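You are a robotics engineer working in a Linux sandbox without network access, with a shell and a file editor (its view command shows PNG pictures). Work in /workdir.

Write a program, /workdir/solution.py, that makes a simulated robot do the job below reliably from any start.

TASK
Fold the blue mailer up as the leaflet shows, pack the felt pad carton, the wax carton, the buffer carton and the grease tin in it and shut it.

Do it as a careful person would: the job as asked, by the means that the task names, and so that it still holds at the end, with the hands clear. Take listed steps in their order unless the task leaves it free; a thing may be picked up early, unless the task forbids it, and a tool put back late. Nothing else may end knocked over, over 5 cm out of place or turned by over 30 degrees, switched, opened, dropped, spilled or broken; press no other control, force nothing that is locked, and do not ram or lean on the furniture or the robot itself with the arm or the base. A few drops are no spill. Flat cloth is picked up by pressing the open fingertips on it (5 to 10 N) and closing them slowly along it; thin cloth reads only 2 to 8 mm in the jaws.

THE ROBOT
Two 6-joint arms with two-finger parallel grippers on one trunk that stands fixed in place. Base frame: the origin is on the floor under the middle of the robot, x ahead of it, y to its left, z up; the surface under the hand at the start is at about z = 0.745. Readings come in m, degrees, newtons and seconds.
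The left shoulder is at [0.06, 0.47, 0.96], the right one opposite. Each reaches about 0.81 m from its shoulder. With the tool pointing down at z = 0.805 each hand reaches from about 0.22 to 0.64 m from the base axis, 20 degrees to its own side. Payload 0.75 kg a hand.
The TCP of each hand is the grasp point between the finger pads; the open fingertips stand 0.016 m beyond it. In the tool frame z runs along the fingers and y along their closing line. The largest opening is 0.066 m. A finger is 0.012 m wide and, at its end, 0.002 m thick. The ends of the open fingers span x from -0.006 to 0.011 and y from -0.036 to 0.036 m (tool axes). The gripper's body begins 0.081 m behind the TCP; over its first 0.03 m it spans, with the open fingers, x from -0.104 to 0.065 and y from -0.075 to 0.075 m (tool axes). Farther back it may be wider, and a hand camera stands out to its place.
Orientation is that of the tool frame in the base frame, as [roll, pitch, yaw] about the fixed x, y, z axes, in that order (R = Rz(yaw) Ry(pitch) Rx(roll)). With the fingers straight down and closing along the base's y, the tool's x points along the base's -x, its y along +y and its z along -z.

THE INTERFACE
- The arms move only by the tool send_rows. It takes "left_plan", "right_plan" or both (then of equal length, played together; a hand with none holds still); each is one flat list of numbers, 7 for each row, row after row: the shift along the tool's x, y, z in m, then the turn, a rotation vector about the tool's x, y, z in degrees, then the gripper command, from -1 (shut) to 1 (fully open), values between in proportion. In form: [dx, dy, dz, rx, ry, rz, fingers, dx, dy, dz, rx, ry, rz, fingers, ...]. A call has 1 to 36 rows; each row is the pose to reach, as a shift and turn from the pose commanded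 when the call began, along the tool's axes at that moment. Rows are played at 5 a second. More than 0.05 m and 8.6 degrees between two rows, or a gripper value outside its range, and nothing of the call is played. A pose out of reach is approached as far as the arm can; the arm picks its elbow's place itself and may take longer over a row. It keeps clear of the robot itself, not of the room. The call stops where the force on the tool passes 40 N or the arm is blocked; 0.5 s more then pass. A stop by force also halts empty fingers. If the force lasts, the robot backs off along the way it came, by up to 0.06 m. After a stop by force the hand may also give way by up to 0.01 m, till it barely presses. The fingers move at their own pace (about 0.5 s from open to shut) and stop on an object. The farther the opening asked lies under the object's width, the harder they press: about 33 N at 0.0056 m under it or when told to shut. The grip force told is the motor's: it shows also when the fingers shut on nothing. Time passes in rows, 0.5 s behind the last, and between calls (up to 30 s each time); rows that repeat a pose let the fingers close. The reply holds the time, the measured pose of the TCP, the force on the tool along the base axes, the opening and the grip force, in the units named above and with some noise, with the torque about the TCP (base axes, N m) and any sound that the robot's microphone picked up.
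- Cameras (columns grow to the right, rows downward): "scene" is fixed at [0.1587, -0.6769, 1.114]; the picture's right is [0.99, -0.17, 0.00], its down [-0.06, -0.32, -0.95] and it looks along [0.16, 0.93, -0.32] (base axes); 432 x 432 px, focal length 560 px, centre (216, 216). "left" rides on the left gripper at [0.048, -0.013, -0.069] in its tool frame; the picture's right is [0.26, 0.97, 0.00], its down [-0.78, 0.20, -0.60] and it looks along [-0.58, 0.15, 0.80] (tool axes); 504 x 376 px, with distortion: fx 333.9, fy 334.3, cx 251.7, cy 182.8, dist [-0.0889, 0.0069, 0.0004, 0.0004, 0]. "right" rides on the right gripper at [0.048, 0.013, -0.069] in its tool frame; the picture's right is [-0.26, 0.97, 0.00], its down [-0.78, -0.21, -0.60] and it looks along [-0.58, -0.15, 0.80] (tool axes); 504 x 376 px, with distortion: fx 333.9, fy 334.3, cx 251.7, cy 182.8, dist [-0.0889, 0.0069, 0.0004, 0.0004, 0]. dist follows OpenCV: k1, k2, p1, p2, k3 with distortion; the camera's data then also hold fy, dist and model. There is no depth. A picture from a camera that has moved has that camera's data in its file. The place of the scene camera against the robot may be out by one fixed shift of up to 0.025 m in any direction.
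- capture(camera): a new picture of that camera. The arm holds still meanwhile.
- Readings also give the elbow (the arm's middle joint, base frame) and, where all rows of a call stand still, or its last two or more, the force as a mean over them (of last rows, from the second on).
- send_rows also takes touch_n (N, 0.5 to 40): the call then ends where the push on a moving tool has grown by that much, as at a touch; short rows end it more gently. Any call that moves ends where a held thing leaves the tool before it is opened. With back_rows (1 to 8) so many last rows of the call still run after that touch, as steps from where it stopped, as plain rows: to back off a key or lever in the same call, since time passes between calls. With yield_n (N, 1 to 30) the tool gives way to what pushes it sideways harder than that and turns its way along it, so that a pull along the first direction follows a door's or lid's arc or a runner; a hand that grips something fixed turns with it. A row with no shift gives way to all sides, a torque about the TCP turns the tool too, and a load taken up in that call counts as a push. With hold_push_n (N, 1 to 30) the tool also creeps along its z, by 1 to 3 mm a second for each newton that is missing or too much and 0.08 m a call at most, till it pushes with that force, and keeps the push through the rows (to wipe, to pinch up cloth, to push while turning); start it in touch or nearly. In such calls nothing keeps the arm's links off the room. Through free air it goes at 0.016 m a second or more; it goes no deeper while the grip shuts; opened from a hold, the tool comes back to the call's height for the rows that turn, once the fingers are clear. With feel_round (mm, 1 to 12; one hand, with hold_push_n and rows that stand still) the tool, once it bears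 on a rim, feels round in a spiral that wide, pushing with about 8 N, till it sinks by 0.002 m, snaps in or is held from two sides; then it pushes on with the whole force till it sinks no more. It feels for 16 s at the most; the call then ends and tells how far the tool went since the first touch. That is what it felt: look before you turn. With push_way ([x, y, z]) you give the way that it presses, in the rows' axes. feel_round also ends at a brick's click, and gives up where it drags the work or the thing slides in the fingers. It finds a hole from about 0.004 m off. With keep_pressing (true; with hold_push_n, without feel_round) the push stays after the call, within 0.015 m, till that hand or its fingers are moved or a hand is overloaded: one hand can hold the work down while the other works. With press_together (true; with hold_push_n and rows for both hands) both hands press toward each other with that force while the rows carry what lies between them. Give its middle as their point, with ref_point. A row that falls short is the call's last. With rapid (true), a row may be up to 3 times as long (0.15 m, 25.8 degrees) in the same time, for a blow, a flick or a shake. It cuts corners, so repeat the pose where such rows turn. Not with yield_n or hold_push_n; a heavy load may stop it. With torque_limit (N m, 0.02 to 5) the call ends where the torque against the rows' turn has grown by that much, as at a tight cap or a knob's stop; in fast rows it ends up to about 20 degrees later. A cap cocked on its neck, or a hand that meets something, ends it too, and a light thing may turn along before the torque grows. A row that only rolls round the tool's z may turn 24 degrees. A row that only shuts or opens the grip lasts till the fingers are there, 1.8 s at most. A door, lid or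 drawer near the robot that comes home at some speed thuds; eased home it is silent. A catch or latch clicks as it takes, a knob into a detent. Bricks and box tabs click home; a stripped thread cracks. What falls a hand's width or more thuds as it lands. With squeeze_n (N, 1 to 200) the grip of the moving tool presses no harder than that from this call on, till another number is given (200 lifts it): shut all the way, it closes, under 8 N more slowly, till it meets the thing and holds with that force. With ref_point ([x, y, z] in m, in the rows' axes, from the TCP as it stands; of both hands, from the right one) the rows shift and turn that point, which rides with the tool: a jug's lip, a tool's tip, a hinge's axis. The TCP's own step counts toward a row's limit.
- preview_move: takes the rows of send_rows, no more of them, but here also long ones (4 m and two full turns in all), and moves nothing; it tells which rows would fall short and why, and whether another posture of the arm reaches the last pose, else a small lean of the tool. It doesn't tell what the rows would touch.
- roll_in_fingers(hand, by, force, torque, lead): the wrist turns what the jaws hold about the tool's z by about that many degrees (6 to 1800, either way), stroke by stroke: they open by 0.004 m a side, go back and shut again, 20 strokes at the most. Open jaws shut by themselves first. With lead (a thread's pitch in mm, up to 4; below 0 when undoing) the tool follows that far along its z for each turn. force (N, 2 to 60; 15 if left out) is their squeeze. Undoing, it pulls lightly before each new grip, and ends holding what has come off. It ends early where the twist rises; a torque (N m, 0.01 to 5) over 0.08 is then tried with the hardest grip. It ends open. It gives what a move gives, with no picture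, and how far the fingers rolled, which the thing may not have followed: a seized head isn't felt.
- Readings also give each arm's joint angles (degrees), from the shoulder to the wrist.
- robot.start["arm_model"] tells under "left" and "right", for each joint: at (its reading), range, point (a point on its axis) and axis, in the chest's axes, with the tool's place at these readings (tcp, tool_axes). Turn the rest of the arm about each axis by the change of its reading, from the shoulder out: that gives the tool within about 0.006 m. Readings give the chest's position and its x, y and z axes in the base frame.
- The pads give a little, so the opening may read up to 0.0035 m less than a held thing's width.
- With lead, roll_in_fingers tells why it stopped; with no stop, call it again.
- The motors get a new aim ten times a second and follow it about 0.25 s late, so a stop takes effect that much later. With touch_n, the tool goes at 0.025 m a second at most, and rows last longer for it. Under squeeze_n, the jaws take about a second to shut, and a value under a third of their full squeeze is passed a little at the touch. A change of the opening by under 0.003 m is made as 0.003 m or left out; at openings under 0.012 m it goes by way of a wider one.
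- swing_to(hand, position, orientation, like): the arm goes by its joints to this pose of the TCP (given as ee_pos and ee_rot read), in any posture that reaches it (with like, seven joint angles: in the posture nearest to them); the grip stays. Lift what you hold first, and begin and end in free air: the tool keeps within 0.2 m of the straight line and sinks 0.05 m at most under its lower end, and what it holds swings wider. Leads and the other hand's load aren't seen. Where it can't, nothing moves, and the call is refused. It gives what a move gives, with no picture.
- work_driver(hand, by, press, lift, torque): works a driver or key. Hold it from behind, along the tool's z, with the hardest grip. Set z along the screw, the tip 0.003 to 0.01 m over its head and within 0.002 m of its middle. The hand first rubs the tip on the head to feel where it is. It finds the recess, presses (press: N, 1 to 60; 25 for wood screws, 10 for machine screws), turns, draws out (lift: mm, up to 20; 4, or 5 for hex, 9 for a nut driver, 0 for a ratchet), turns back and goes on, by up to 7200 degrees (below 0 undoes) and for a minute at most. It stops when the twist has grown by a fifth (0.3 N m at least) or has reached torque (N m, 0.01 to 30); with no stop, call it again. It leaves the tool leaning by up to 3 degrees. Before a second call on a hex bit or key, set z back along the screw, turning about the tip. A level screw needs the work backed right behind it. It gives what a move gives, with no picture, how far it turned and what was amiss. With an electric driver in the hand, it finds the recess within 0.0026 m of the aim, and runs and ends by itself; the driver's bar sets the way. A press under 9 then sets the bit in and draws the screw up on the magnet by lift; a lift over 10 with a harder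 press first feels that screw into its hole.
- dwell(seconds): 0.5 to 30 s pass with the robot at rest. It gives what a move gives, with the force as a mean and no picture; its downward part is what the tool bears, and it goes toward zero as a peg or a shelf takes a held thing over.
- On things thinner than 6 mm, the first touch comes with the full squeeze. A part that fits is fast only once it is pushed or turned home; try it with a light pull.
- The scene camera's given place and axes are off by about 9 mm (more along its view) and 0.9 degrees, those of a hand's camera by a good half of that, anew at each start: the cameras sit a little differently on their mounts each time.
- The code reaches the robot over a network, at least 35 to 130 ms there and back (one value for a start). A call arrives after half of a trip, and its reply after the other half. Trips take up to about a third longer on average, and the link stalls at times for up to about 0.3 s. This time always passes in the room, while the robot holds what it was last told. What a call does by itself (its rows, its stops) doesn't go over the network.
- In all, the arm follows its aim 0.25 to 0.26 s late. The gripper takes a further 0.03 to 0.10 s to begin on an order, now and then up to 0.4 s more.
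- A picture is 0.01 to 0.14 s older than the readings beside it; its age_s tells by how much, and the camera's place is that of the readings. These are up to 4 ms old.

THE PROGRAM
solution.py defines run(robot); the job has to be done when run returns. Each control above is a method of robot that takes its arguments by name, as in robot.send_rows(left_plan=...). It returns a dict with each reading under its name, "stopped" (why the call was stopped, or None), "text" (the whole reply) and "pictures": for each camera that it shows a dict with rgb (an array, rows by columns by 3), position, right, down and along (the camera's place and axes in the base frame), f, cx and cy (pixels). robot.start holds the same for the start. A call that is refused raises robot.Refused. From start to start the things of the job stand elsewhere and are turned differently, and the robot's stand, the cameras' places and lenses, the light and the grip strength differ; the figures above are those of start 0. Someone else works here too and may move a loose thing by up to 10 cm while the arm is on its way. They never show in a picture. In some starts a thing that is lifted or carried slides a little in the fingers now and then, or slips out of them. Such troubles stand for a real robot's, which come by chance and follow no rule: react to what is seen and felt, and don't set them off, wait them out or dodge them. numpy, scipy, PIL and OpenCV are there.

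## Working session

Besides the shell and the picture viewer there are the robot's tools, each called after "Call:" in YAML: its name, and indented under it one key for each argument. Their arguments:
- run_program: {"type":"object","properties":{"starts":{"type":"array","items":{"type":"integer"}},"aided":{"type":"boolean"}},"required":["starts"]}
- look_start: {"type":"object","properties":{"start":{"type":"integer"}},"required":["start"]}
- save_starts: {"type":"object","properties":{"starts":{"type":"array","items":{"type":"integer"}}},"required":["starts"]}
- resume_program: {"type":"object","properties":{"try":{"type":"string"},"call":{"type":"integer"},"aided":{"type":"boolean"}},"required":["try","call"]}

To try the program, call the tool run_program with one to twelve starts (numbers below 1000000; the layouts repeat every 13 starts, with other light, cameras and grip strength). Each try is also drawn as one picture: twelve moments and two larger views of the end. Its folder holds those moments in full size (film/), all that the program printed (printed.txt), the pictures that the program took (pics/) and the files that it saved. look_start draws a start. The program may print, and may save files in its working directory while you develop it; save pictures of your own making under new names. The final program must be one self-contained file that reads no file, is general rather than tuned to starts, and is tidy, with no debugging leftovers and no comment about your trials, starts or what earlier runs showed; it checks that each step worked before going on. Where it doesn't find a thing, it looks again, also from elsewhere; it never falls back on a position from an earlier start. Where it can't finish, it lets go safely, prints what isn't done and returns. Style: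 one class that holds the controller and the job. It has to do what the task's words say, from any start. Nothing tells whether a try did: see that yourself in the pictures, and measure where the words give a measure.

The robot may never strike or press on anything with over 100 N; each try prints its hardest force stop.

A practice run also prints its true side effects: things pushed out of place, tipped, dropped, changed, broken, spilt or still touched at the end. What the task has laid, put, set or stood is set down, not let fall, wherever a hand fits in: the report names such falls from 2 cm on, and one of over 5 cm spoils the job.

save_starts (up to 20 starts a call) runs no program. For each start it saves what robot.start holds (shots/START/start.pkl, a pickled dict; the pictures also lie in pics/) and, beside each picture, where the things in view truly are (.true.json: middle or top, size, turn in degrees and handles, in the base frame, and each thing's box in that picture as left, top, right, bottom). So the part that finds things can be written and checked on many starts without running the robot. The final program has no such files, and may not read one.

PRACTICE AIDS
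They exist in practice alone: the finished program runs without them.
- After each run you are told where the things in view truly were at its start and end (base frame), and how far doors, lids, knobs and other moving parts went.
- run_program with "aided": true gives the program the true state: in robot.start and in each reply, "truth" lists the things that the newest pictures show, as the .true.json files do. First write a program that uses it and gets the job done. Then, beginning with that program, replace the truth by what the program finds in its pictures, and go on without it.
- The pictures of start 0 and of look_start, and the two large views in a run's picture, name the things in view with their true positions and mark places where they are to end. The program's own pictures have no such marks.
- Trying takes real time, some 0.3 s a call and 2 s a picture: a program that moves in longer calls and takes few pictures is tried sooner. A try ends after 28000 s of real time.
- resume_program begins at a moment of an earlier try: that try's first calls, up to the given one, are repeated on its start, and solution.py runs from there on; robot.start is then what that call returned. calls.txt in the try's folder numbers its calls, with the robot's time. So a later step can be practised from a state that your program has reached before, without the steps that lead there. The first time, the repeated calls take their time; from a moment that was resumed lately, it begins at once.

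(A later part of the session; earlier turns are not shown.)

Call:
run_program:
  starts: [78,61,62,63,77,57]
  aided: true

```text
start 78: the program ran to its end; ended at 1766 s after 983 calls; force stops 1, the hardest at 40 N; side effects: none; picture: runs/133_start78/film.png
truly, at the start (base frame, m): blue mailer middle [0.284, 0.305, 0.746], turned -96.0 degrees; felt pad carton middle [0.331, -0.221, 0.763], turned 160.0 degrees; blue mailer inside top [0.288, 0.305, 0.748], turned -96.0 degrees; wax carton middle [0.354, -0.157, 0.763], turned 160.0 degrees; buffer carton middle [0.376, -0.095, 0.763], turned 160.0 degrees; grease tin middle [0.361, -0.015, 0.763], turned 160.0 degrees; blue mailer left lid wing middle [0.483, 0.4, 0.746], turned to 0.0 degrees (shut 90.0, open 0.0); blue mailer lid middle [0.469, 0.284, 0.746], turned to -0.0 degrees (shut 90.0, open 0.0); mailer leaflet middle [0.7, 0.355, 0.878], turned -84.0 degrees; blue mailer back wall middle [0.377, 0.295, 0.746], turned to -0.0 degrees (shut 90.0, open 0.0); blue mailer tuck flap middle [0.557, 0.275, 0.746], turned to -0.0 degrees (shut 90.0, open 0.0); blue mailer right lid wing middle [0.457, 0.169, 0.746], turned to 0.0 degrees (shut 90.0, open 0.0); blue mailer left outer wall middle [0.299, 0.44, 0.746], turned to 0.0 degrees (shut 90.0, open 0.0); spares board middle [0.364, -0.129, 0.749], turned 160.0 degrees; blue mailer right back ear middle [0.362, 0.168, 0.746], turned to 0.0 degrees (shut 90.0, open 0.0); blue mailer left inner wall middle [0.307, 0.511, 0.746], turned to 0.0 degrees (shut 90.0, open 0.0)
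truly, at the end (base frame, m): blue mailer left wall top middle [0.429, 0.297, 0.812], turned to 80.9 degrees (shut 90.0, open 0.0); blue mailer left lid wing middle [0.427, 0.288, 0.785], turned to 92.8 degrees (shut 90.0, open 0.0); blue mailer left outer wall middle [0.43, 0.3, 0.779], turned to 89.6 degrees (shut 90.0, open 0.0); blue mailer left inner wall middle [0.428, 0.293, 0.781], turned to 98.4 degrees (shut 90.0, open 0.0); blue mailer right wall top middle [0.37, 0.106, 0.812], turned to 80.6 degrees (shut 90.0, open 0.0); blue mailer lid middle [0.4, 0.201, 0.809], turned to 91.1 degrees (shut 90.0, open 0.0); blue mailer right lid wing middle [0.374, 0.115, 0.785], turned to 93.3 degrees (shut 90.0, open 0.0); blue mailer right outer wall middle [0.369, 0.102, 0.779], turned to 89.7 degrees (shut 90.0, open 0.0); blue mailer right inner wall middle [0.371, 0.109, 0.781], turned to 99.3 degrees (shut 90.0, open 0.0); blue mailer front wall middle [0.341, 0.22, 0.779], turned to 89.3 degrees (shut 90.0, open 0.0); blue mailer tuck flap middle [0.344, 0.219, 0.778], turned to 88.5 degrees (shut 90.0, open 0.0); blue mailer back wall middle [0.458, 0.183, 0.779], turned to 91.1 degrees (shut 90.0, open 0.0); spares board middle [0.369, -0.119, 0.749], turned 159.0 degrees; mailer leaflet middle [0.704, 0.355, 0.878], turned -84.0 degrees
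truly, parts that move: blue mailer left lid wing turns from 90 (shut) to 0 (open) degrees: 0 at the start, 0 to 172 on the way, 92.8 at the end; blue mailer lid turns from 90 (shut) to 0 (open) degrees: -0 at the start, -3.2 to 91.4 on the way, 91.1 at the end; blue mailer back wall turns from 90 (shut) to 0 (open) degrees: -0 at the start, -0 to 147.6 on the way, 91.1 at the end; blue mailer tuck flap turns from 90 (shut) to 0 (open) degrees: -0 at the start, -1 to 144.6 on the way, 88.5 at the end; blue mailer right lid wing turns from 90 (shut) to 0 (open) degrees: 0 at the start, 0 to 172 on the way, 93.3 at the end; blue mailer left outer wall turns from 90 (shut) to 0 (open) degrees: 0 at the start, 0 to 90.4 on the way, 89.6 at the end; blue mailer right back ear turns from 90 (shut) to 0 (open) degrees: 0 at the start, -9.9 to 143.2 on the way, 89.8 at the end; blue mailer left inner wall turns from 90 (shut) to 0 (open) degrees: 0 at the start, -1.7 to 113.1 on the way, 98.4 at the end
DONE @1766

start 61: the program ran to its end; ended at 1346 s after 755 calls; force stops 4, the hardest at 49 N; side effects: spares kit was pushed out of place; picture: runs/133_start61/film.png
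truly, at the start (base frame, m): blue mailer middle [0.261, 0.257, 0.746], turned -102.0 degrees; felt pad carton middle [0.467, -0.118, 0.763], turned -102.0 degrees; blue mailer inside top [0.265, 0.256, 0.748], turned -102.0 degrees; wax carton middle [0.4, -0.104, 0.763], turned -102.0 degrees; buffer carton middle [0.336, -0.09, 0.763], turned -102.0 degrees; grease tin middle [0.259, -0.117, 0.763], turned -102.0 degrees; blue mailer left lid wing middle [0.468, 0.332, 0.746], turned to 0.0 degrees (shut 90.0, open 0.0); blue mailer left back ear middle [0.378, 0.362, 0.746], turned to 0.0 degrees (shut 90.0, open 0.0); blue mailer lid middle [0.444, 0.218, 0.746], turned to -0.0 degrees (shut 90.0, open 0.0); blue mailer tuck flap middle [0.531, 0.2, 0.746], turned to -0.0 degrees (shut 90.0, open 0.0); blue mailer back wall middle [0.353, 0.237, 0.746], turned to -0.0 degrees (shut 90.0, open 0.0); blue mailer left outer wall middle [0.289, 0.39, 0.746], turned to 0.0 degrees (shut 90.0, open 0.0); blue mailer left wall top middle [0.297, 0.425, 0.746], turned to 0.0 degrees (shut 90.0, open 0.0); blue mailer left inner wall middle [0.304, 0.459, 0.746], turned to 0.0 degrees (shut 90.0, open 0.0); mailer leaflet middle [0.757, 0.338, 0.878], turned -88.0 degrees; spares board middle [0.371, -0.098, 0.749], turned -102.0 degrees
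truly, at the end (base frame, m): blue mailer middle [0.431, 0.061, 0.746], turned -63.0 degrees; felt pad carton middle [0.465, -0.236, 0.763], turned -101.0 degrees; blue mailer inside top [0.434, 0.063, 0.748], turned -63.0 degrees; wax carton middle [0.398, -0.223, 0.763], turned -101.0 degrees; buffer carton middle [0.333, -0.209, 0.763], turned -101.0 degrees; grease tin middle [0.256, -0.237, 0.763], turned -102.0 degrees; blue mailer tuck flap middle [0.496, 0.094, 0.96], turned to 0.0 degrees (shut 90.0, open 0.0); blue mailer lid middle [0.491, 0.092, 0.871], turned to -1.5 degrees (shut 90.0, open 0.0); blue mailer right lid wing middle [0.543, -0.012, 0.872], turned to 1.1 degrees (shut 90.0, open 0.0); blue mailer right wall top middle [0.476, -0.028, 0.812], turned to 79.3 degrees (shut 90.0, open 0.0); blue mailer left lid wing middle [0.428, 0.185, 0.873], turned to 35.6 degrees (shut 90.0, open 0.0); blue mailer left inner wall middle [0.349, 0.223, 0.78], turned to -4.2 degrees (shut 90.0, open 0.0); blue mailer left wall top middle [0.364, 0.194, 0.795], turned to -70.7 degrees (shut 90.0, open 0.0); blue mailer right inner wall middle [0.474, -0.025, 0.781], turned to 99.9 degrees (shut 90.0, open 0.0); blue mailer right front ear middle [0.445, -0.043, 0.778], turned to 89.6 degrees (shut 90.0, open 0.0); blue mailer right outer wall middle [0.477, -0.031, 0.779], turned to 89.7 degrees (shut 90.0, open 0.0)
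truly, parts that move: blue mailer left lid wing turns from 90 (shut) to 0 (open) degrees: 0 at the start, 0 to 67.9 on the way, 35.6 at the end; blue mailer left back ear turns from 90 (shut) to 0 (open) degrees: 0 at the start, -30.6 to 147.7 on the way, 87.7 at the end; blue mailer lid turns from 90 (shut) to 0 (open) degrees: -0 at the start, -6.1 to 1.7 on the way, -1.5 at the end; blue mailer tuck flap turns from 90 (shut) to 0 (open) degrees: -0 at the start, -0 to -0 on the way, 0 at the end; blue mailer back wall turns from 90 (shut) to 0 (open) degrees: -0 at the start, -0 to 147.1 on the way, 87.8 at the end; blue mailer left outer wall turns from 90 (shut) to 0 (open) degrees: 0 at the start, 0 to 90.5 on the way, 49.8 at the end; blue mailer left wall top turns from 90 (shut) to 0 (open) degrees: 0 at the start, -140 to 115.4 on the way, -70.7 at the end; blue mailer left inner wall turns from 90 (shut) to 0 (open) degrees: 0 at the start, -17.5 to 10.3 on the way, -4.2 at the end
 M431,61,27 liw=-4 lwt=-71

start 62: the program ran to its end; ended at 1899 s after 1065 calls; force stops 1, the hardest at 58 N; side effects: none; picture: runs/133_start62/film.png
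truly, at the start (base frame, m): blue mailer middle [0.286, 0.108, 0.746], turned -69.0 degrees; felt pad carton middle [0.571, -0.287, 0.763], turned -109.0 degrees; blue mailer inside top [0.29, 0.109, 0.748], turned -69.0 degrees; wax carton middle [0.507, -0.266, 0.763], turned -109.0 degrees; buffer carton middle [0.444, -0.245, 0.763], turned -109.0 degrees; grease tin middle [0.365, -0.262, 0.763], turned -109.0 degrees; spares board middle [0.479, -0.256, 0.749], turned -109.0 degrees; blue mailer right outer wall middle [0.335, -0.019, 0.746], turned to 0.0 degrees (shut 90.0, open 0.0); blue mailer right front ear middle [0.245, -0.044, 0.746], turned to -0.0 degrees (shut 90.0, open 0.0); blue mailer right wall top middle [0.348, -0.053, 0.746], turned to 0.0 degrees (shut 90.0, open 0.0); blue mailer front wall middle [0.199, 0.074, 0.746], turned to 0.0 degrees (shut 90.0, open 0.0); blue mailer right inner wall middle [0.36, -0.085, 0.746], turned to 0.0 degrees (shut 90.0, open 0.0); blue mailer right back ear middle [0.418, 0.022, 0.746], turned to 0.0 degrees (shut 90.0, open 0.0); blue mailer back wall middle [0.374, 0.142, 0.746], turned to -0.0 degrees (shut 90.0, open 0.0); blue mailer right lid wing middle [0.503, 0.067, 0.746], turned to 0.0 degrees (shut 90.0, open 0.0); blue mailer left outer wall middle [0.237, 0.235, 0.746], turned to 0.0 degrees (shut 90.0, open 0.0)
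truly, at the end (base frame, m): blue mailer middle [0.416, 0.066, 0.746], turned -111.0 degrees; blue mailer left wall top middle [0.451, 0.159, 0.812], turned to 82.7 degrees (shut 90.0, open 0.0); blue mailer left lid wing middle [0.448, 0.15, 0.785], turned to 94.2 degrees (shut 90.0, open 0.0); blue mailer left outer wall middle [0.453, 0.162, 0.779], turned to 89.6 degrees (shut 90.0, open 0.0); blue mailer left inner wall middle [0.45, 0.156, 0.78], turned to 96.6 degrees (shut 90.0, open 0.0); blue mailer right wall top middle [0.381, -0.028, 0.812], turned to 83.0 degrees (shut 90.0, open 0.0); blue mailer lid middle [0.416, 0.066, 0.809], turned to 91.0 degrees (shut 90.0, open 0.0); blue mailer right lid wing middle [0.386, -0.016, 0.786], turned to 102.6 degrees (shut 90.0, open 0.0); blue mailer front wall middle [0.358, 0.088, 0.779], turned to 89.2 degrees (shut 90.0, open 0.0); blue mailer right outer wall middle [0.379, -0.031, 0.779], turned to 89.7 degrees (shut 90.0, open 0.0); blue mailer tuck flap middle [0.361, 0.086, 0.778], turned to 88.6 degrees (shut 90.0, open 0.0); blue mailer right inner wall middle [0.382, -0.025, 0.78], turned to 97.2 degrees (shut 90.0, open 0.0); blue mailer back wall middle [0.473, 0.044, 0.779], turned to 91.2 degrees (shut 90.0, open 0.0); spares board middle [0.479, -0.244, 0.749], turned -91.0 degrees; mailer leaflet middle [0.756, 0.147, 0.878], turned -85.0 degrees
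truly, parts that move: blue mailer right outer wall turns from 90 (shut) to 0 (open) degrees: 0 at the start, 0 to 90.4 on the way, 89.7 at the end; blue mailer right front ear turns from 90 (shut) to 0 (open) degrees: -0 at the start, -9.9 to 169.7 on the way, 89.6 at the end; blue mailer right wall top turns from 90 (shut) to 0 (open) degrees: 0 at the start, 0 to 115.3 on the way, 83 at the end; blue mailer front wall turns from 90 (shut) to 0 (open) degrees: 0 at the start, -0.1 to 148.6 on the way, 89.2 at the end; blue mailer right inner wall turns from 90 (shut) to 0 (open) degrees: 0 at the start, -0.4 to 117.4 on the way, 97.2 at the end; blue mailer right back ear turns from 90 (shut) to 0 (open) degrees: 0 at the start, -9.4 to 157.1 on the way, 89.6 at the end; blue mailer back wall turns from 90 (shut) to 0 (open) degrees: -0 at the start, -0 to 147.4 on the way, 91.2 at the end; blue mailer right lid wing turns from 90 (shut) to 0 (open) degrees: 0 at the start, -1.3 to 172 on the way, 102.6 at the end
DONE @1898

start 63: the program ran to its end; ended at 1764 s after 976 calls; force stops 0; side effects: none; picture: runs/133_start63/film.png
truly, at the start (base frame, m): blue mailer middle [0.374, 0.177, 0.746], turned -72.0 degrees; felt pad carton middle [0.335, -0.14, 0.763], turned 88.0 degrees; blue mailer inside top [0.378, 0.178, 0.748], turned -72.0 degrees; wax carton middle [0.403, -0.142, 0.763], turned 88.0 degrees; buffer carton middle [0.469, -0.145, 0.763], turned 88.0 degrees; grease tin middle [0.54, -0.105, 0.763], turned 88.0 degrees; spares board middle [0.433, -0.143, 0.749], turned 88.0 degrees; blue mailer right front ear middle [0.326, 0.027, 0.746], turned to -0.0 degrees (shut 90.0, open 0.0); blue mailer right inner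 wall middle [0.439, -0.02, 0.746], turned to 0.0 degrees (shut 90.0, open 0.0); blue mailer right wall top middle [0.428, 0.014, 0.746], turned to 0.0 degrees (shut 90.0, open 0.0); blue mailer right outer wall middle [0.417, 0.048, 0.746], turned to 0.0 degrees (shut 90.0, open 0.0); blue mailer front wall middle [0.285, 0.148, 0.746], turned to 0.0 degrees (shut 90.0, open 0.0); blue mailer left front ear middle [0.246, 0.269, 0.746], turned to -0.0 degrees (shut 90.0, open 0.0); blue mailer right back ear middle [0.502, 0.085, 0.746], turned to 0.0 degrees (shut 90.0, open 0.0); blue mailer left outer wall middle [0.332, 0.306, 0.746], turned to 0.0 degrees (shut 90.0, open 0.0); blue mailer back wall middle [0.464, 0.206, 0.746], turned to -0.0 degrees (shut 90.0, open 0.0)
truly, at the end (base frame, m): blue mailer left wall top middle [0.447, 0.19, 0.812], turned to 81.1 degrees (shut 90.0, open 0.0); blue mailer left lid wing middle [0.444, 0.181, 0.785], turned to 93.2 degrees (shut 90.0, open 0.0); blue mailer left outer wall middle [0.448, 0.193, 0.779], turned to 89.6 degrees (shut 90.0, open 0.0); blue mailer left inner wall middle [0.446, 0.187, 0.781], turned to 98.2 degrees (shut 90.0, open 0.0); blue mailer right wall top middle [0.374, 0.004, 0.812], turned to 81.3 degrees (shut 90.0, open 0.0); blue mailer lid middle [0.411, 0.097, 0.809], turned to 91.4 degrees (shut 90.0, open 0.0); blue mailer right lid wing middle [0.379, 0.014, 0.785], turned to 97.8 degrees (shut 90.0, open 0.0); blue mailer right outer wall middle [0.372, 0.001, 0.779], turned to 89.6 degrees (shut 90.0, open 0.0); blue mailer right inner wall middle [0.375, 0.008, 0.781], turned to 98.0 degrees (shut 90.0, open 0.0); blue mailer front wall middle [0.353, 0.12, 0.779], turned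 to 89.4 degrees (shut 90.0, open 0.0); blue mailer tuck flap middle [0.356, 0.119, 0.778], turned to 88.2 degrees (shut 90.0, open 0.0); blue mailer back wall middle [0.467, 0.075, 0.779], turned to 90.8 degrees (shut 90.0, open 0.0); spares board middle [0.431, -0.146, 0.749], turned 79.0 degrees; mailer leaflet middle [0.854, 0.205, 0.878], turned -94.0 degrees
truly, parts that move: blue mailer right front ear turns from 90 (shut) to 0 (open) degrees: -0 at the start, -9.8 to 172 on the way, 89.6 at the end; blue mailer right inner wall turns from 90 (shut) to 0 (open) degrees: 0 at the start, -1.2 to 115.4 on the way, 98 at the end; blue mailer right wall top turns from 90 (shut) to 0 (open) degrees: 0 at the start, -0.6 to 111.3 on the way, 81.3 at the end; blue mailer right outer wall turns from 90 (shut) to 0 (open) degrees: 0 at the start, 0 to 90.4 on the way, 89.6 at the end; blue mailer front wall turns from 90 (shut) to 0 (open) degrees: 0 at the start, 0 to 148.3 on the way, 89.4 at the end; blue mailer left front ear turns from 90 (shut) to 0 (open) degrees: -0 at the start, -32.7 to 164.7 on the way, 89.6 at the end; blue mailer right back ear turns from 90 (shut) to 0 (open) degrees: 0 at the start, -8.8 to 145.3 on the way, 89.6 at the end; blue mailer left outer wall turns from 90 (shut) to 0 (open) degrees: 0 at the start, 0 to 90.4 on the way, 89.6 at the end
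DONE @1763

start 77: the program ran to its end; ended at 1429 s after 755 calls; force stops 2, the hardest at 40 N; side effects: spares kit was pushed out of place; spares box front is still touched; picture: runs/133_start77/film.png
truly, at the start (base frame, m): blue mailer middle [0.431, 0.313, 0.746], turned -71.0 degrees; felt pad carton middle [0.464, -0.048, 0.763], turned 46.0 degrees; blue mailer inside top [0.435, 0.315, 0.748], turned -71.0 degrees; wax carton middle [0.513, -0.095, 0.763], turned 46.0 degrees; buffer carton middle [0.56, -0.141, 0.763], turned 46.0 degrees; grease tin middle [0.64, -0.159, 0.763], turned 46.0 degrees; blue mailer right front ear middle [0.385, 0.163, 0.746], turned to -0.0 degrees (shut 90.0, open 0.0); blue mailer front wall middle [0.342, 0.283, 0.746], turned to 0.0 degrees (shut 90.0, open 0.0); blue mailer right outer wall middle [0.475, 0.185, 0.746], turned to 0.0 degrees (shut 90.0, open 0.0); blue mailer right wall top middle [0.487, 0.151, 0.746], turned to 0.0 degrees (shut 90.0, open 0.0); spares board middle [0.534, -0.116, 0.749], turned 46.0 degrees; blue mailer right inner wall middle [0.499, 0.117, 0.746], turned to 0.0 degrees (shut 90.0, open 0.0); blue mailer left front ear middle [0.302, 0.404, 0.746], turned to -0.0 degrees (shut 90.0, open 0.0); blue mailer right back ear middle [0.56, 0.223, 0.746], turned to 0.0 degrees (shut 90.0, open 0.0); blue mailer back wall middle [0.52, 0.344, 0.746], turned to -0.0 degrees (shut 90.0, open 0.0); blue mailer left outer wall middle [0.387, 0.442, 0.746], turned to 0.0 degrees (shut 90.0, open 0.0)
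truly, at the end (base frame, m): blue mailer middle [0.428, 0.062, 0.747], turned -61.0 degrees; felt pad carton middle [0.437, -0.172, 0.763], turned 39.0 degrees; blue mailer inside top [0.431, 0.064, 0.748], turned -61.0 degrees; wax carton middle [0.48, -0.224, 0.763], turned 40.0 degrees; buffer carton middle [0.522, -0.275, 0.763], turned 40.0 degrees; grease tin middle [0.6, -0.299, 0.763], turned 40.0 degrees; blue mailer front wall middle [0.374, 0.031, 0.779], turned to 89.3 degrees (shut 90.0, open 0.0); blue mailer right front ear middle [0.447, -0.042, 0.778], turned to 89.5 degrees (shut 90.0, open 0.0); blue mailer right inner wall middle [0.475, -0.022, 0.781], turned to 98.9 degrees (shut 90.0, open 0.0); blue mailer right wall top middle [0.477, -0.026, 0.812], turned to 80.4 degrees (shut 90.0, open 0.0); blue mailer right outer wall middle [0.479, -0.028, 0.779], turned to 89.6 degrees (shut 90.0, open 0.0); blue mailer right back ear middle [0.507, -0.009, 0.778], turned to 89.5 degrees (shut 90.0, open 0.0); blue mailer back wall middle [0.482, 0.092, 0.779], turned to 88.8 degrees (shut 90.0, open 0.0); blue mailer left front ear middle [0.348, 0.132, 0.778], turned to 88.8 degrees (shut 90.0, open 0.0); blue mailer lid middle [0.486, 0.095, 0.871], turned to -2.9 degrees (shut 90.0, open 0.0); blue mailer left back ear middle [0.408, 0.167, 0.778], turned to 86.4 degrees (shut 90.0, open 0.0)
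truly, parts that move: blue mailer right front ear turns from 90 (shut) to 0 (open) degrees: -0 at the start, -9.9 to 164 on the way, 89.5 at the end; blue mailer front wall turns from 90 (shut) to 0 (open) degrees: 0 at the start, 0 to 148.4 on the way, 89.3 at the end; blue mailer right outer wall turns from 90 (shut) to 0 (open) degrees: 0 at the start, 0 to 90.4 on the way, 89.6 at the end; blue mailer right wall top turns from 90 (shut) to 0 (open) degrees: 0 at the start, -1.3 to 112.1 on the way, 80.4 at the end; blue mailer right inner wall turns from 90 (shut) to 0 (open) degrees: 0 at the start, -0.4 to 122.7 on the way, 98.9 at the end; blue mailer left front ear turns from 90 (shut) to 0 (open) degrees: -0 at the start, -33.4 to 163.4 on the way, 88.8 at the end; blue mailer right back ear turns from 90 (shut) to 0 (open) degrees: 0 at the start, -10.3 to 149.3 on the way, 89.5 at the end; blue mailer back wall turns from 90 (shut) to 0 (open) degrees: -0 at the start, -0 to 147.9 on the way, 88.8 at the end
 M428,62,29 lfe=89 lbe=86

start 57: the program ran to its end; ended at 1564 s after 902 calls; force stops 0; side effects: none; picture: runs/133_start57/film.png
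truly, at the start (base frame, m): blue mailer middle [0.372, 0.346, 0.746], turned -95.0 degrees; felt pad carton middle [0.607, -0.103, 0.763], turned -69.0 degrees; blue mailer inside top [0.376, 0.346, 0.748], turned -95.0 degrees; wax carton middle [0.543, -0.127, 0.763], turned -69.0 degrees; buffer carton middle [0.481, -0.151, 0.763], turned -69.0 degrees; grease tin middle [0.431, -0.215, 0.763], turned -69.0 degrees; blue mailer right outer wall middle [0.36, 0.211, 0.746], turned to 0.0 degrees (shut 90.0, open 0.0); blue mailer right wall top middle [0.357, 0.175, 0.746], turned to 0.0 degrees (shut 90.0, open 0.0); blue mailer right front ear middle [0.268, 0.227, 0.746], turned to -0.0 degrees (shut 90.0, open 0.0); blue mailer right inner wall middle [0.354, 0.14, 0.746], turned to 0.0 degrees (shut 90.0, open 0.0); blue mailer right back ear middle [0.453, 0.211, 0.746], turned to 0.0 degrees (shut 90.0, open 0.0); blue mailer front wall middle [0.279, 0.354, 0.746], turned to 0.0 degrees (shut 90.0, open 0.0); blue mailer back wall middle [0.466, 0.338, 0.746], turned to -0.0 degrees (shut 90.0, open 0.0); blue mailer right lid wing middle [0.548, 0.214, 0.746], turned to 0.0 degrees (shut 90.0, open 0.0); blue mailer lid middle [0.558, 0.33, 0.746], turned to -0.0 degrees (shut 90.0, open 0.0); blue mailer left outer wall middle [0.384, 0.482, 0.746], turned to 0.0 degrees (shut 90.0, open 0.0)
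truly, at the end (base frame, m): blue mailer left wall top middle [0.453, 0.253, 0.812], turned to 80.9 degrees (shut 90.0, open 0.0); blue mailer left lid wing middle [0.45, 0.244, 0.785], turned to 92.7 degrees (shut 90.0, open 0.0); blue mailer left outer wall middle [0.454, 0.256, 0.779], turned to 89.6 degrees (shut 90.0, open 0.0); blue mailer left inner wall middle [0.451, 0.249, 0.781], turned to 98.4 degrees (shut 90.0, open 0.0); blue mailer right wall top middle [0.383, 0.065, 0.812], turned to 78.0 degrees (shut 90.0, open 0.0); blue mailer lid middle [0.418, 0.159, 0.809], turned to 91.1 degrees (shut 90.0, open 0.0); blue mailer front wall middle [0.36, 0.18, 0.779], turned to 89.3 degrees (shut 90.0, open 0.0); blue mailer tuck flap middle [0.362, 0.179, 0.778], turned to 88.5 degrees (shut 90.0, open 0.0); blue mailer right lid wing middle [0.386, 0.073, 0.785], turned to 92.3 degrees (shut 90.0, open 0.0); blue mailer right outer wall middle [0.381, 0.062, 0.779], turned to 89.7 degrees (shut 90.0, open 0.0); blue mailer right inner wall middle [0.384, 0.068, 0.781], turned to 101.2 degrees (shut 90.0, open 0.0); blue mailer back wall middle [0.475, 0.138, 0.779], turned to 91.1 degrees (shut 90.0, open 0.0); spares board middle [0.524, -0.131, 0.749], turned -73.0 degrees; mailer leaflet middle [0.806, 0.259, 0.878], turned -89.0 degrees
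truly, parts that move: blue mailer right outer wall turns from 90 (shut) to 0 (open) degrees: 0 at the start, 0 to 90.5 on the way, 89.7 at the end; blue mailer right wall top turns from 90 (shut) to 0 (open) degrees: 0 at the start, 0 to 89.5 on the way, 78 at the end; blue mailer right front ear turns from 90 (shut) to 0 (open) degrees: -0 at the start, -9.7 to 172 on the way, 89.6 at the end; blue mailer right inner wall turns from 90 (shut) to 0 (open) degrees: 0 at the start, 0 to 121.6 on the way, 101.2 at the end; blue mailer right back ear turns from 90 (shut) to 0 (open) degrees: 0 at the start, -9.2 to 145.1 on the way, 89.6 at the end; blue mailer front wall turns from 90 (shut) to 0 (open) degrees: 0 at the start, 0 to 148.4 on the way, 89.3 at the end; blue mailer back wall turns from 90 (shut) to 0 (open) degrees: -0 at the start, -0 to 147.2 on the way, 91.1 at the end; blue mailer right lid wing turns from 90 (shut) to 0 (open) degrees: 0 at the start, -3 to 172 on the way, 92.3 at the end
DONE @1564
```

```bash
cd /workdir; sed -n '/^== 9/,$p' runs/133_start61/trace.txt | cut -c1-200 | head -60
```

```text
== 9 left side raised @894
@906 obs39 0.09 381,125,30 e-2,-1,-0
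@913 obs40 0.08 381,125,29 e-2,-1,-1
@916.8 pinch r -64,-23,51 e -1,2,3 F -13,-5,2 w2.5  M381,124,30
@919 obs41 0.09 379,124,30 e-2,-0,-0
@925 obs42 0.09 421,66,28 e-2,-2,-0
fold_ear l q5 -37 cost 59 gap 40 12 16 16 13 11 10 10 10 9 9 8 4 | -90/50/-105 -79/51/-101 -90/60/-105 -81/61/-99 lw:b[-39 -20 -76] 6 lw:f 12
fold_ear l q5 -24 cost 20 gap 30 14 14 13 13 13 13 14 15 17 15 10 13 | -104/41/89 -90/50/105 -90/50/105 -101/51/101 fw:f 11 lbe:f 24
lift_side l q5 51 cost 10 gap 39 23 21 17 23 25 23 31 27 | -134/46/-56 -134/46/-56 -134/46/-56 -121/41/-66
@977.9 raised r -56,-32,61 e 3,0,5 F 6,2,-1 w2.5  M431,66,27 t6 fw=90 bw=90 lfe=90
@979.6 under l -31,195,39 e -1,-1,2 F -0,2,-6 w65.9  M430,66,27 t6 lbe=80
@990 obs43 0.13 432,61,27 e-0,-3,-0 bw=87 lfe=83(90) lw=1(34) low=34 lwt=1 liw=0?
== 10 left side creased @990
crease_si l q5 22 cost 118 gap 40 40 40 35 9 9 9 9 9 9 -0 9 9 9 9 35 | -60/21/62 -42/14/43 73/36/-76 45/14/-45 lfe:b[-34  21 -80] 1 fw:b[ -39   75 -115] 6
@1006.8 pinch l 1,123,62 e 1,0,0 F 0,1,-1 w2.3  M432,64,27 lwt=-2 liw=-2 low=74 lbe=88 lw=34
@1010.8 stamped l 3,169,9 e 3,-1,5 F -5,19,21 w2.2  M432,63,27 lwt=115 liw=5 low=4 lfe=100 lbe=89
@1020 obs44 0.17 435,60,26 e0,-1,0 bw=79(88) lw=1(32) low=26 lwt=57? liw=3?
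== 11 left side locked @1020
push_pane l q5 -44 cost 209 gap 17 5 1 3 4 6 7 8 | -79/51/-146 -79/51/-146 -79/51/169 -79/51/169 liw:f 2 lwt:f 2
@1044 obs45 0.30 434,57,26 e-2,-3,-0 bw=80(88) low=119(42) lwt=73(6) liw=4(1)
roll_side l q5 -50 cost 76 gap 20 24 31 22 31 25 24 22 15 7 11 7 5 | -66/57/-103 -55/60/-109 -39/40/-133 11/20/168 fw:f 7 fw:b[ 32 -41 -47] 17
@1055.4 past wing l -11,138,63 e 1,-2,1 F -1,6,3 w65.8  M436,61,26 lwt=-10 low=25 lfe=90 liw=-1 lbe=80
@1059.1 stood l -14,80,73 e -2,-5,5 F 0,6,3 w65.8  lfe=102 low=29 lwt=-8
@1062.9 rolled l -13,94,17 e -1,2,-3 F -0,9,2 w26.0  lfe=90 bw=88
@1064.4 pinch l -12,97,18 e 0,5,-2 F -1,10,5 w2.9  M438,58,26 lfe=94
left side locked: the left hand did not get hold
@1064.4 trouble l -12,97,18 e 0,5,-2 F -1,10,5 w2.9 
@1064.4 trouble r -59,-25,49 e 6,-9,2 F 2,-2,14 w2.5 
   TROUBLE @1064.4 
   at lock_side:1631 turn_side_in:1610 roll_side:1238 pinch:1888 pinch:938
@1081 obs46 0.15 436,58,26 e-2,-0,-1 bw=86? lw=1(34) low=8(29) lwt=29(-8) liw=-2
@1084 obs47 0.17 437,57,26 e-1,-1,-1 lw=1(34) lwt=29(-8)
@1088.8 pinch r -64,-24,49 e -1,1,2 F -10,-3,2 w2.5  M436,57,27 lfe=90 lid=-2
@1091 obs48 0.18 436,56,27 e-0,-1,-0 lw=1(34) lwt=29(-8)
push_pane l q5 -43 cost 571 gap 2 -7 -2 -1 -1 3 5 7 7 | -90/50/90 -90/50/90 -90/50/90 -90/50/90 liw:b[ 58   0 -73] -6 lwt:f 1
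left side locked: the left arm was stopped: stopped in row 6 (left hand): the force on the tool passed its limit at 48 N (the readings are from after the stop); the commanded pose is now the measured 
@1105.1 trouble l 31,172,4 e 3,1,0 F -0,2,1 w0.0  M422,56,35 fw=91 liw=-8 lbe=88 low=79 lwt=-106
@1105.1 trouble r -70,-26,46 e -1,-0,0 F -1,-1,-1 w2.9 
   TROUBLE @1105.1 
   at lock_side:1631 turn_side_in:1604 push_panel:1144 follow:1829 follow:392 play:1826 play:347
@1120 obs49 0.25 425,51,31 e-0,-3,0 bw=86 lw=1(34) low=9? lwt=25(-46) liw=-6(1)
@1124 obs50 0.26 424,51,32 e-1,-3,1
@1129.1 pinch r -63,-25,51 e 0,0,3 F -12,-3,3 w2.5  M423,52,31 lbe=84 low=42
@1133 obs51 0.29 424,48,32 e-0,-4,1 lw=1(34) low=10(42)
@1139 obs52 0.30 429,65,28 e-0,-4,1 lw=1(34) low=10(42)
push_pane l q5 -44 cost 550 gap 4 -4 -5 -2 -6 4 6 7 8 | -90/50/-90 -90/50/-90 -90/50/-135 -90/50/-135 liw:f -4 lwt:f 3
@1162 obs53 0.39 382,109,45 e-32,31,6 lbe=81(86) lw=1(34) low=29(46) lwt=25(-57) liw=-2?
@1174 obs54 0.30 399,80,38 e-16,2,0 bw=85(89) lbe=81(86) low=18(46) lwt=28(-57) liw=3?
@1178 obs55 0.29 400,77,38 e-16,-1,-0 low=12(46) lwt=29(-57) liw=5?
roll_side l q5 -54 cost 112 gap 15 23 27 23 22 19 17 21 13 6 8 5 2 | -114/57/-77 -78/56/-97 -39/40/-133 11/20/168 fw:f 4 lw:b[-122   16  -86] 10
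@1190.9 past wing l -11,138,63 e 1,-2,1 F 4,-2,-8 w65.9  M416,77,37 t6 liw=-1 lwt=-64 fw=90 low=63 lbe=87 bw=89
@1194.6 stood l -13,83,70 e -1,-3,2 F 2,7,4 w66.0  lwt=-57 liw=0 low=85 lbe=89
@1198.6 rolled l -7,91,34 e 5,-0,14 F 2,25,26 w45.5  M432,61,33 low=90 lwt=-45 liw=10 lw=39
@1199.9 pinch l -7,91,34 e 5,-0,14 F 2,24,26 w45.5 
left side locked: the left hand did not get hold
@1199.9 trouble l -7,91,34 e 5,-0,14 F 2,24,26 w45.5 
@1199.9 trouble r -50,-53,42 e 2,-17,-6 F -2,-6,14 w3.4 
   TROUBLE @1199.9  lid=-5
   at lock_side:1631 turn_side_in:1610 roll_side:1238 pinch:1888 pinch:938
@1224 obs56 0.16 430,61,28 e-1,-0,-0 bw=81(88) lw=1(36) low=23? lwt=38? liw=7(1)
```

```bash
cd /workdir; sed -n '/^== 9/,$p' runs/133_start77/trace.txt | cut -c1-200 | head -50
```

```text
== 9 left side raised @883
@895 obs37 0.08 378,129,28 e4,-4,0
@902 obs38 0.07 377,129,28 e3,-4,0
@906.7 pinch r -61,-22,56 e 1,3,8 F -12,-5,3 w2.2  M375,135,29 fw=89 rwt=81 riw=99 bw=88
@909 obs39 0.08 378,131,28 e3,-4,-1
@917 obs40 0.10 421,67,28 e3,-6,-0
fold_ear l q5 -37 cost 59 gap 40 12 15 16 13 11 10 10 10 9 9 8 4 | -90/50/-105 -79/51/-101 -90/60/-105 -81/61/-99 lw:b[-39 -20 -76] 6 lw:f 12
fold_ear l q5 -23 cost 21 gap 30 14 15 14 13 13 13 14 16 17 15 10 13 | -104/41/89 -90/50/105 -90/50/105 -101/51/101 fw:f 11 lbe:f 24
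lift_side l q5 52 cost 10 gap 39 23 21 17 23 25 23 31 27 | -134/46/-56 -134/46/-56 -134/46/-56 -121/41/-66
@971.9 raised r -58,-32,67 e 3,2,12 F 4,1,1 w2.2  M425,70,28 t6 bw=90 lid=-0
@973.8 under l -29,196,39 e 1,-1,2 F -1,1,-5 w65.9  M424,70,28 t6 lfe=89 lbe=82
@985 obs41 0.17 432,61,27 e4,-7,-1 bw=90(88) lfe=84(89) lw=1(34) low=34 lwt=-6? liw=6?
== 10 left side creased @985
crease_si l q5 23 cost 117 gap 40 39 38 33 9 9 9 9 9 9 0 9 9 9 9 26 | -60/21/62 -42/14/43 73/36/-76 45/14/-45 lfe:b[-35  21 -81] 2 fw:b[ -39   75 -115] 6
@1003.5 pinch l 1,125,60 e 1,2,-1 F 2,-6,-1 w2.2  M428,68,28 lwt=-2 liw=-1 low=73 lbe=88 lw=34
@1007.6 stamped l 2,170,9 e 2,1,6 F -4,19,21 w2.2  M429,68,27 lwt=108 liw=13 low=4 lfe=99 bw=84
@1019 obs42 0.12 436,58,26 e4,-7,-1 bw=91(88) low=22? lwt=59? liw=5?
== 11 left side locked @1019
push_pane l q5 -43 cost 255 gap 16 4 1 3 3 5 6 7 | -79/51/-146 -79/51/-146 -79/51/-161 -79/51/-161 lwt:f 2 liw:f 3
@1041 obs43 0.23 437,57,26 e3,-7,-0 low=119(43) lwt=79(10) liw=8?
roll_side l q5 -49 cost 103 gap 20 25 34 24 33 25 24 23 16 8 2 1 0 | -66/57/-103 -55/60/-109 -39/40/-133 11/20/168 lid:b[-113   10  -94] 2 lw:b[-115   11  -98] 3
@1053.4 past wing l -10,138,65 e 2,-2,3 F -0,5,4 w65.9  M433,65,27 lwt=-6 low=24 liw=-1 lfe=89 lbe=82
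@1057.3 stood l -12,80,75 e -0,-5,6 F 0,5,3 w65.9  M437,61,26 lfe=96 low=31 lwt=-3
@1061.1 rolled l -13,94,19 e -1,2,-1 F -1,7,2 w25.9  lfe=89
@1062.9 pinch l -13,96,19 e -1,5,-1 F -1,10,4 w2.6  M438,60,26 lfe=93
left side locked: the left hand did not get hold
@1062.9 trouble l -13,96,19 e -1,5,-1 F -1,10,4 w2.6 
@1062.9 trouble r -61,-25,55 e 9,-10,7 F 2,-3,14 w2.2 
   TROUBLE @1062.9 
   at lock_side:1631 turn_side_in:1610 roll_side:1238 pinch:1888 pinch:938
@1082 obs44 0.15 440,58,26 e2,-3,-1 bw=86? lw=1(34) low=6? lwt=37(-3) liw=2(-1)
@1085 obs45 0.17 440,57,26 e2,-4,-1 lw=1(34)
@1090.1 pinch r -62,-22,56 e 1,3,7 F -8,-3,3 w2.2  M439,63,27 bw=88 lfe=89 lid=-3
@1093 obs46 0.19 442,59,26 e3,-4,-1
@1100 obs47 0.19 431,62,26 e3,-4,-1
push_pane l q5 -52 cost 607 gap 1 -11 -1 -5 2 4 5 6 7 | -127/50/112 -90/50/135 -79/51/139 -79/51/139 liw:b[ 10   0 -91] -10 liw:f 1
left side locked: the left arm was stopped: stopped in row 21 (left hand): the force on the tool passed its limit at 40 N (the readings are from after the stop); the commanded pose is now the measured
@1127.8 trouble l -0,154,5 e -0,-1,1 F 1,-1,-1 w0.0  M426,59,27 lwt=39 liw=5
@1127.8 trouble r -68,-25,50 e 0,-0,0 F 1,-1,-3 w2.2 
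   TROUBLE @1127.8 
   at lock_side:1631 turn_side_in:1604 push_panel:1145 follow:1829 follow:392 play:1826 play:347
@1144 obs48 0.24 428,55,28 e2,-4,-0 bw=86 lw=1(34) low=36? lwt=35(9) liw=-5(1)
@1149 obs49 0.28 430,53,29 e4,-6,1 liw=-5(1)
@1154.0 pinch r -61,-23,55 e 2,2,7 F -8,-2,3 w2.2  M428,60,29 lbe=84 low=44 lwt=9
@1158 obs50 0.21 429,55,28 e1,-5,-1 lw=1(34) low=36(44) liw=-6(1)
push_pane l q5 -39 cost 110 gap 20 10 1 3 5 7 7 | -90/50/-180 -90/50/-180 -90/50/-180 -90/50/-165 lwt:f 3 liw:f 3
@1180 obs51 0.27 433,53,28 e3,-7,0 lw=1(34) low=29(46) lwt=30(-0) liw=-7?
roll_side l q5 -50 cost 81 gap 18 24 28 21 23 25 24 22 15 7 9 8 6 | -66/57/-103 -55/60/-109 -39/40/-133 11/20/168 fw:f 7 lid:b[-122  -24  -86] 10
@1196.3 past wing l -10,138,65 e 2,-3,3 F 0,5,3 w65.9  M430,60,28 lwt=-0 liw=-0 low=46
@1200.1 stood l -9,88,70 e 3,2,1 F -1,15,6 w65.9  M432,58,28 lwt=-36 liw=-4 low=90 lfe=90 lbe=90 lw=38
```

```bash
cd /workdir; ls; ls dev s; wc -l s/*.py; ls runs | tail -20
```

```text
dev
pics
runs
s
shots
solution.py
start0
dev:
base.py
cam.py
chk.py
clean_119.py
clean_125.py
ctl.py
cv.py
devx.py
dry.py
dry2.py
e1.py
e10.py
e11.py
e12.py
e13.py
e14.py
e15.py
e16.py
e17.py
e18.py
e19.py
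e2.py
e20.py
e21.py
e22.py
e23.py
e24.py
e25.py
e26.py
e27.py
e28.py
e29.py
e3.py
e30.py
e31.py
e32.py
e33.py
e34.py
e35.py
e36.py
e37.py
e38.py
e39.py
e4.py
e40.py
e41.py
e42.py
e43.py
e44.py
e45.py
e46.py
e47.py
e48.py
e49.py
e5.py
e50.py
e51.py
e6.py
e60.py
e61.py
e62.py
e63.py
e64.py
e65.py
e66.py
e67.py
e68.py
e7.py
e70.py
e71.py
e72.py
e73.py
e74.py
e75.py
e8.py
e9.py
ed.py
ej.py
errfit.py
final.py
g1.py
geo.py
gv.py
j.sh
kin.py
lay.py
ld.py
mk.sh
mk2.sh
obs.py
old_job_101.py
old_job_66.py
old_job_74.py
old_job_92.py
old_job_98.py
old_job_T.py
old_job_fork.py
old_job_splint.py
outline.py
outline2.py
p.sh
pv.py
rb.py
s_133
sheet.py
srch.py
sum.sh
sysid.py
tp.py
true4.py
vis.py

s:
00_head.py
10_init.py
20_geometry.py
30_motion.py
40_plan.py
45_vision.py
47_goods.py
50_job.py
60_steps.py
    72 s/00_head.py
    34 s/10_init.py
   176 s/20_geometry.py
   129 s/30_motion.py
   128 s/40_plan.py
   267 s/45_vision.py
   112 s/47_goods.py
   514 s/50_job.py
   339 s/60_steps.py
  1771 total
127_start52
127_start64
127_start65
127_start77
128_start52
129_start52
130_start52
131_start41
131_start51
131_start52
131_start64
131_start65
131_start77
132_start77
133_start57
133_start61
133_start62
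133_start63
133_start77
133_start78
```

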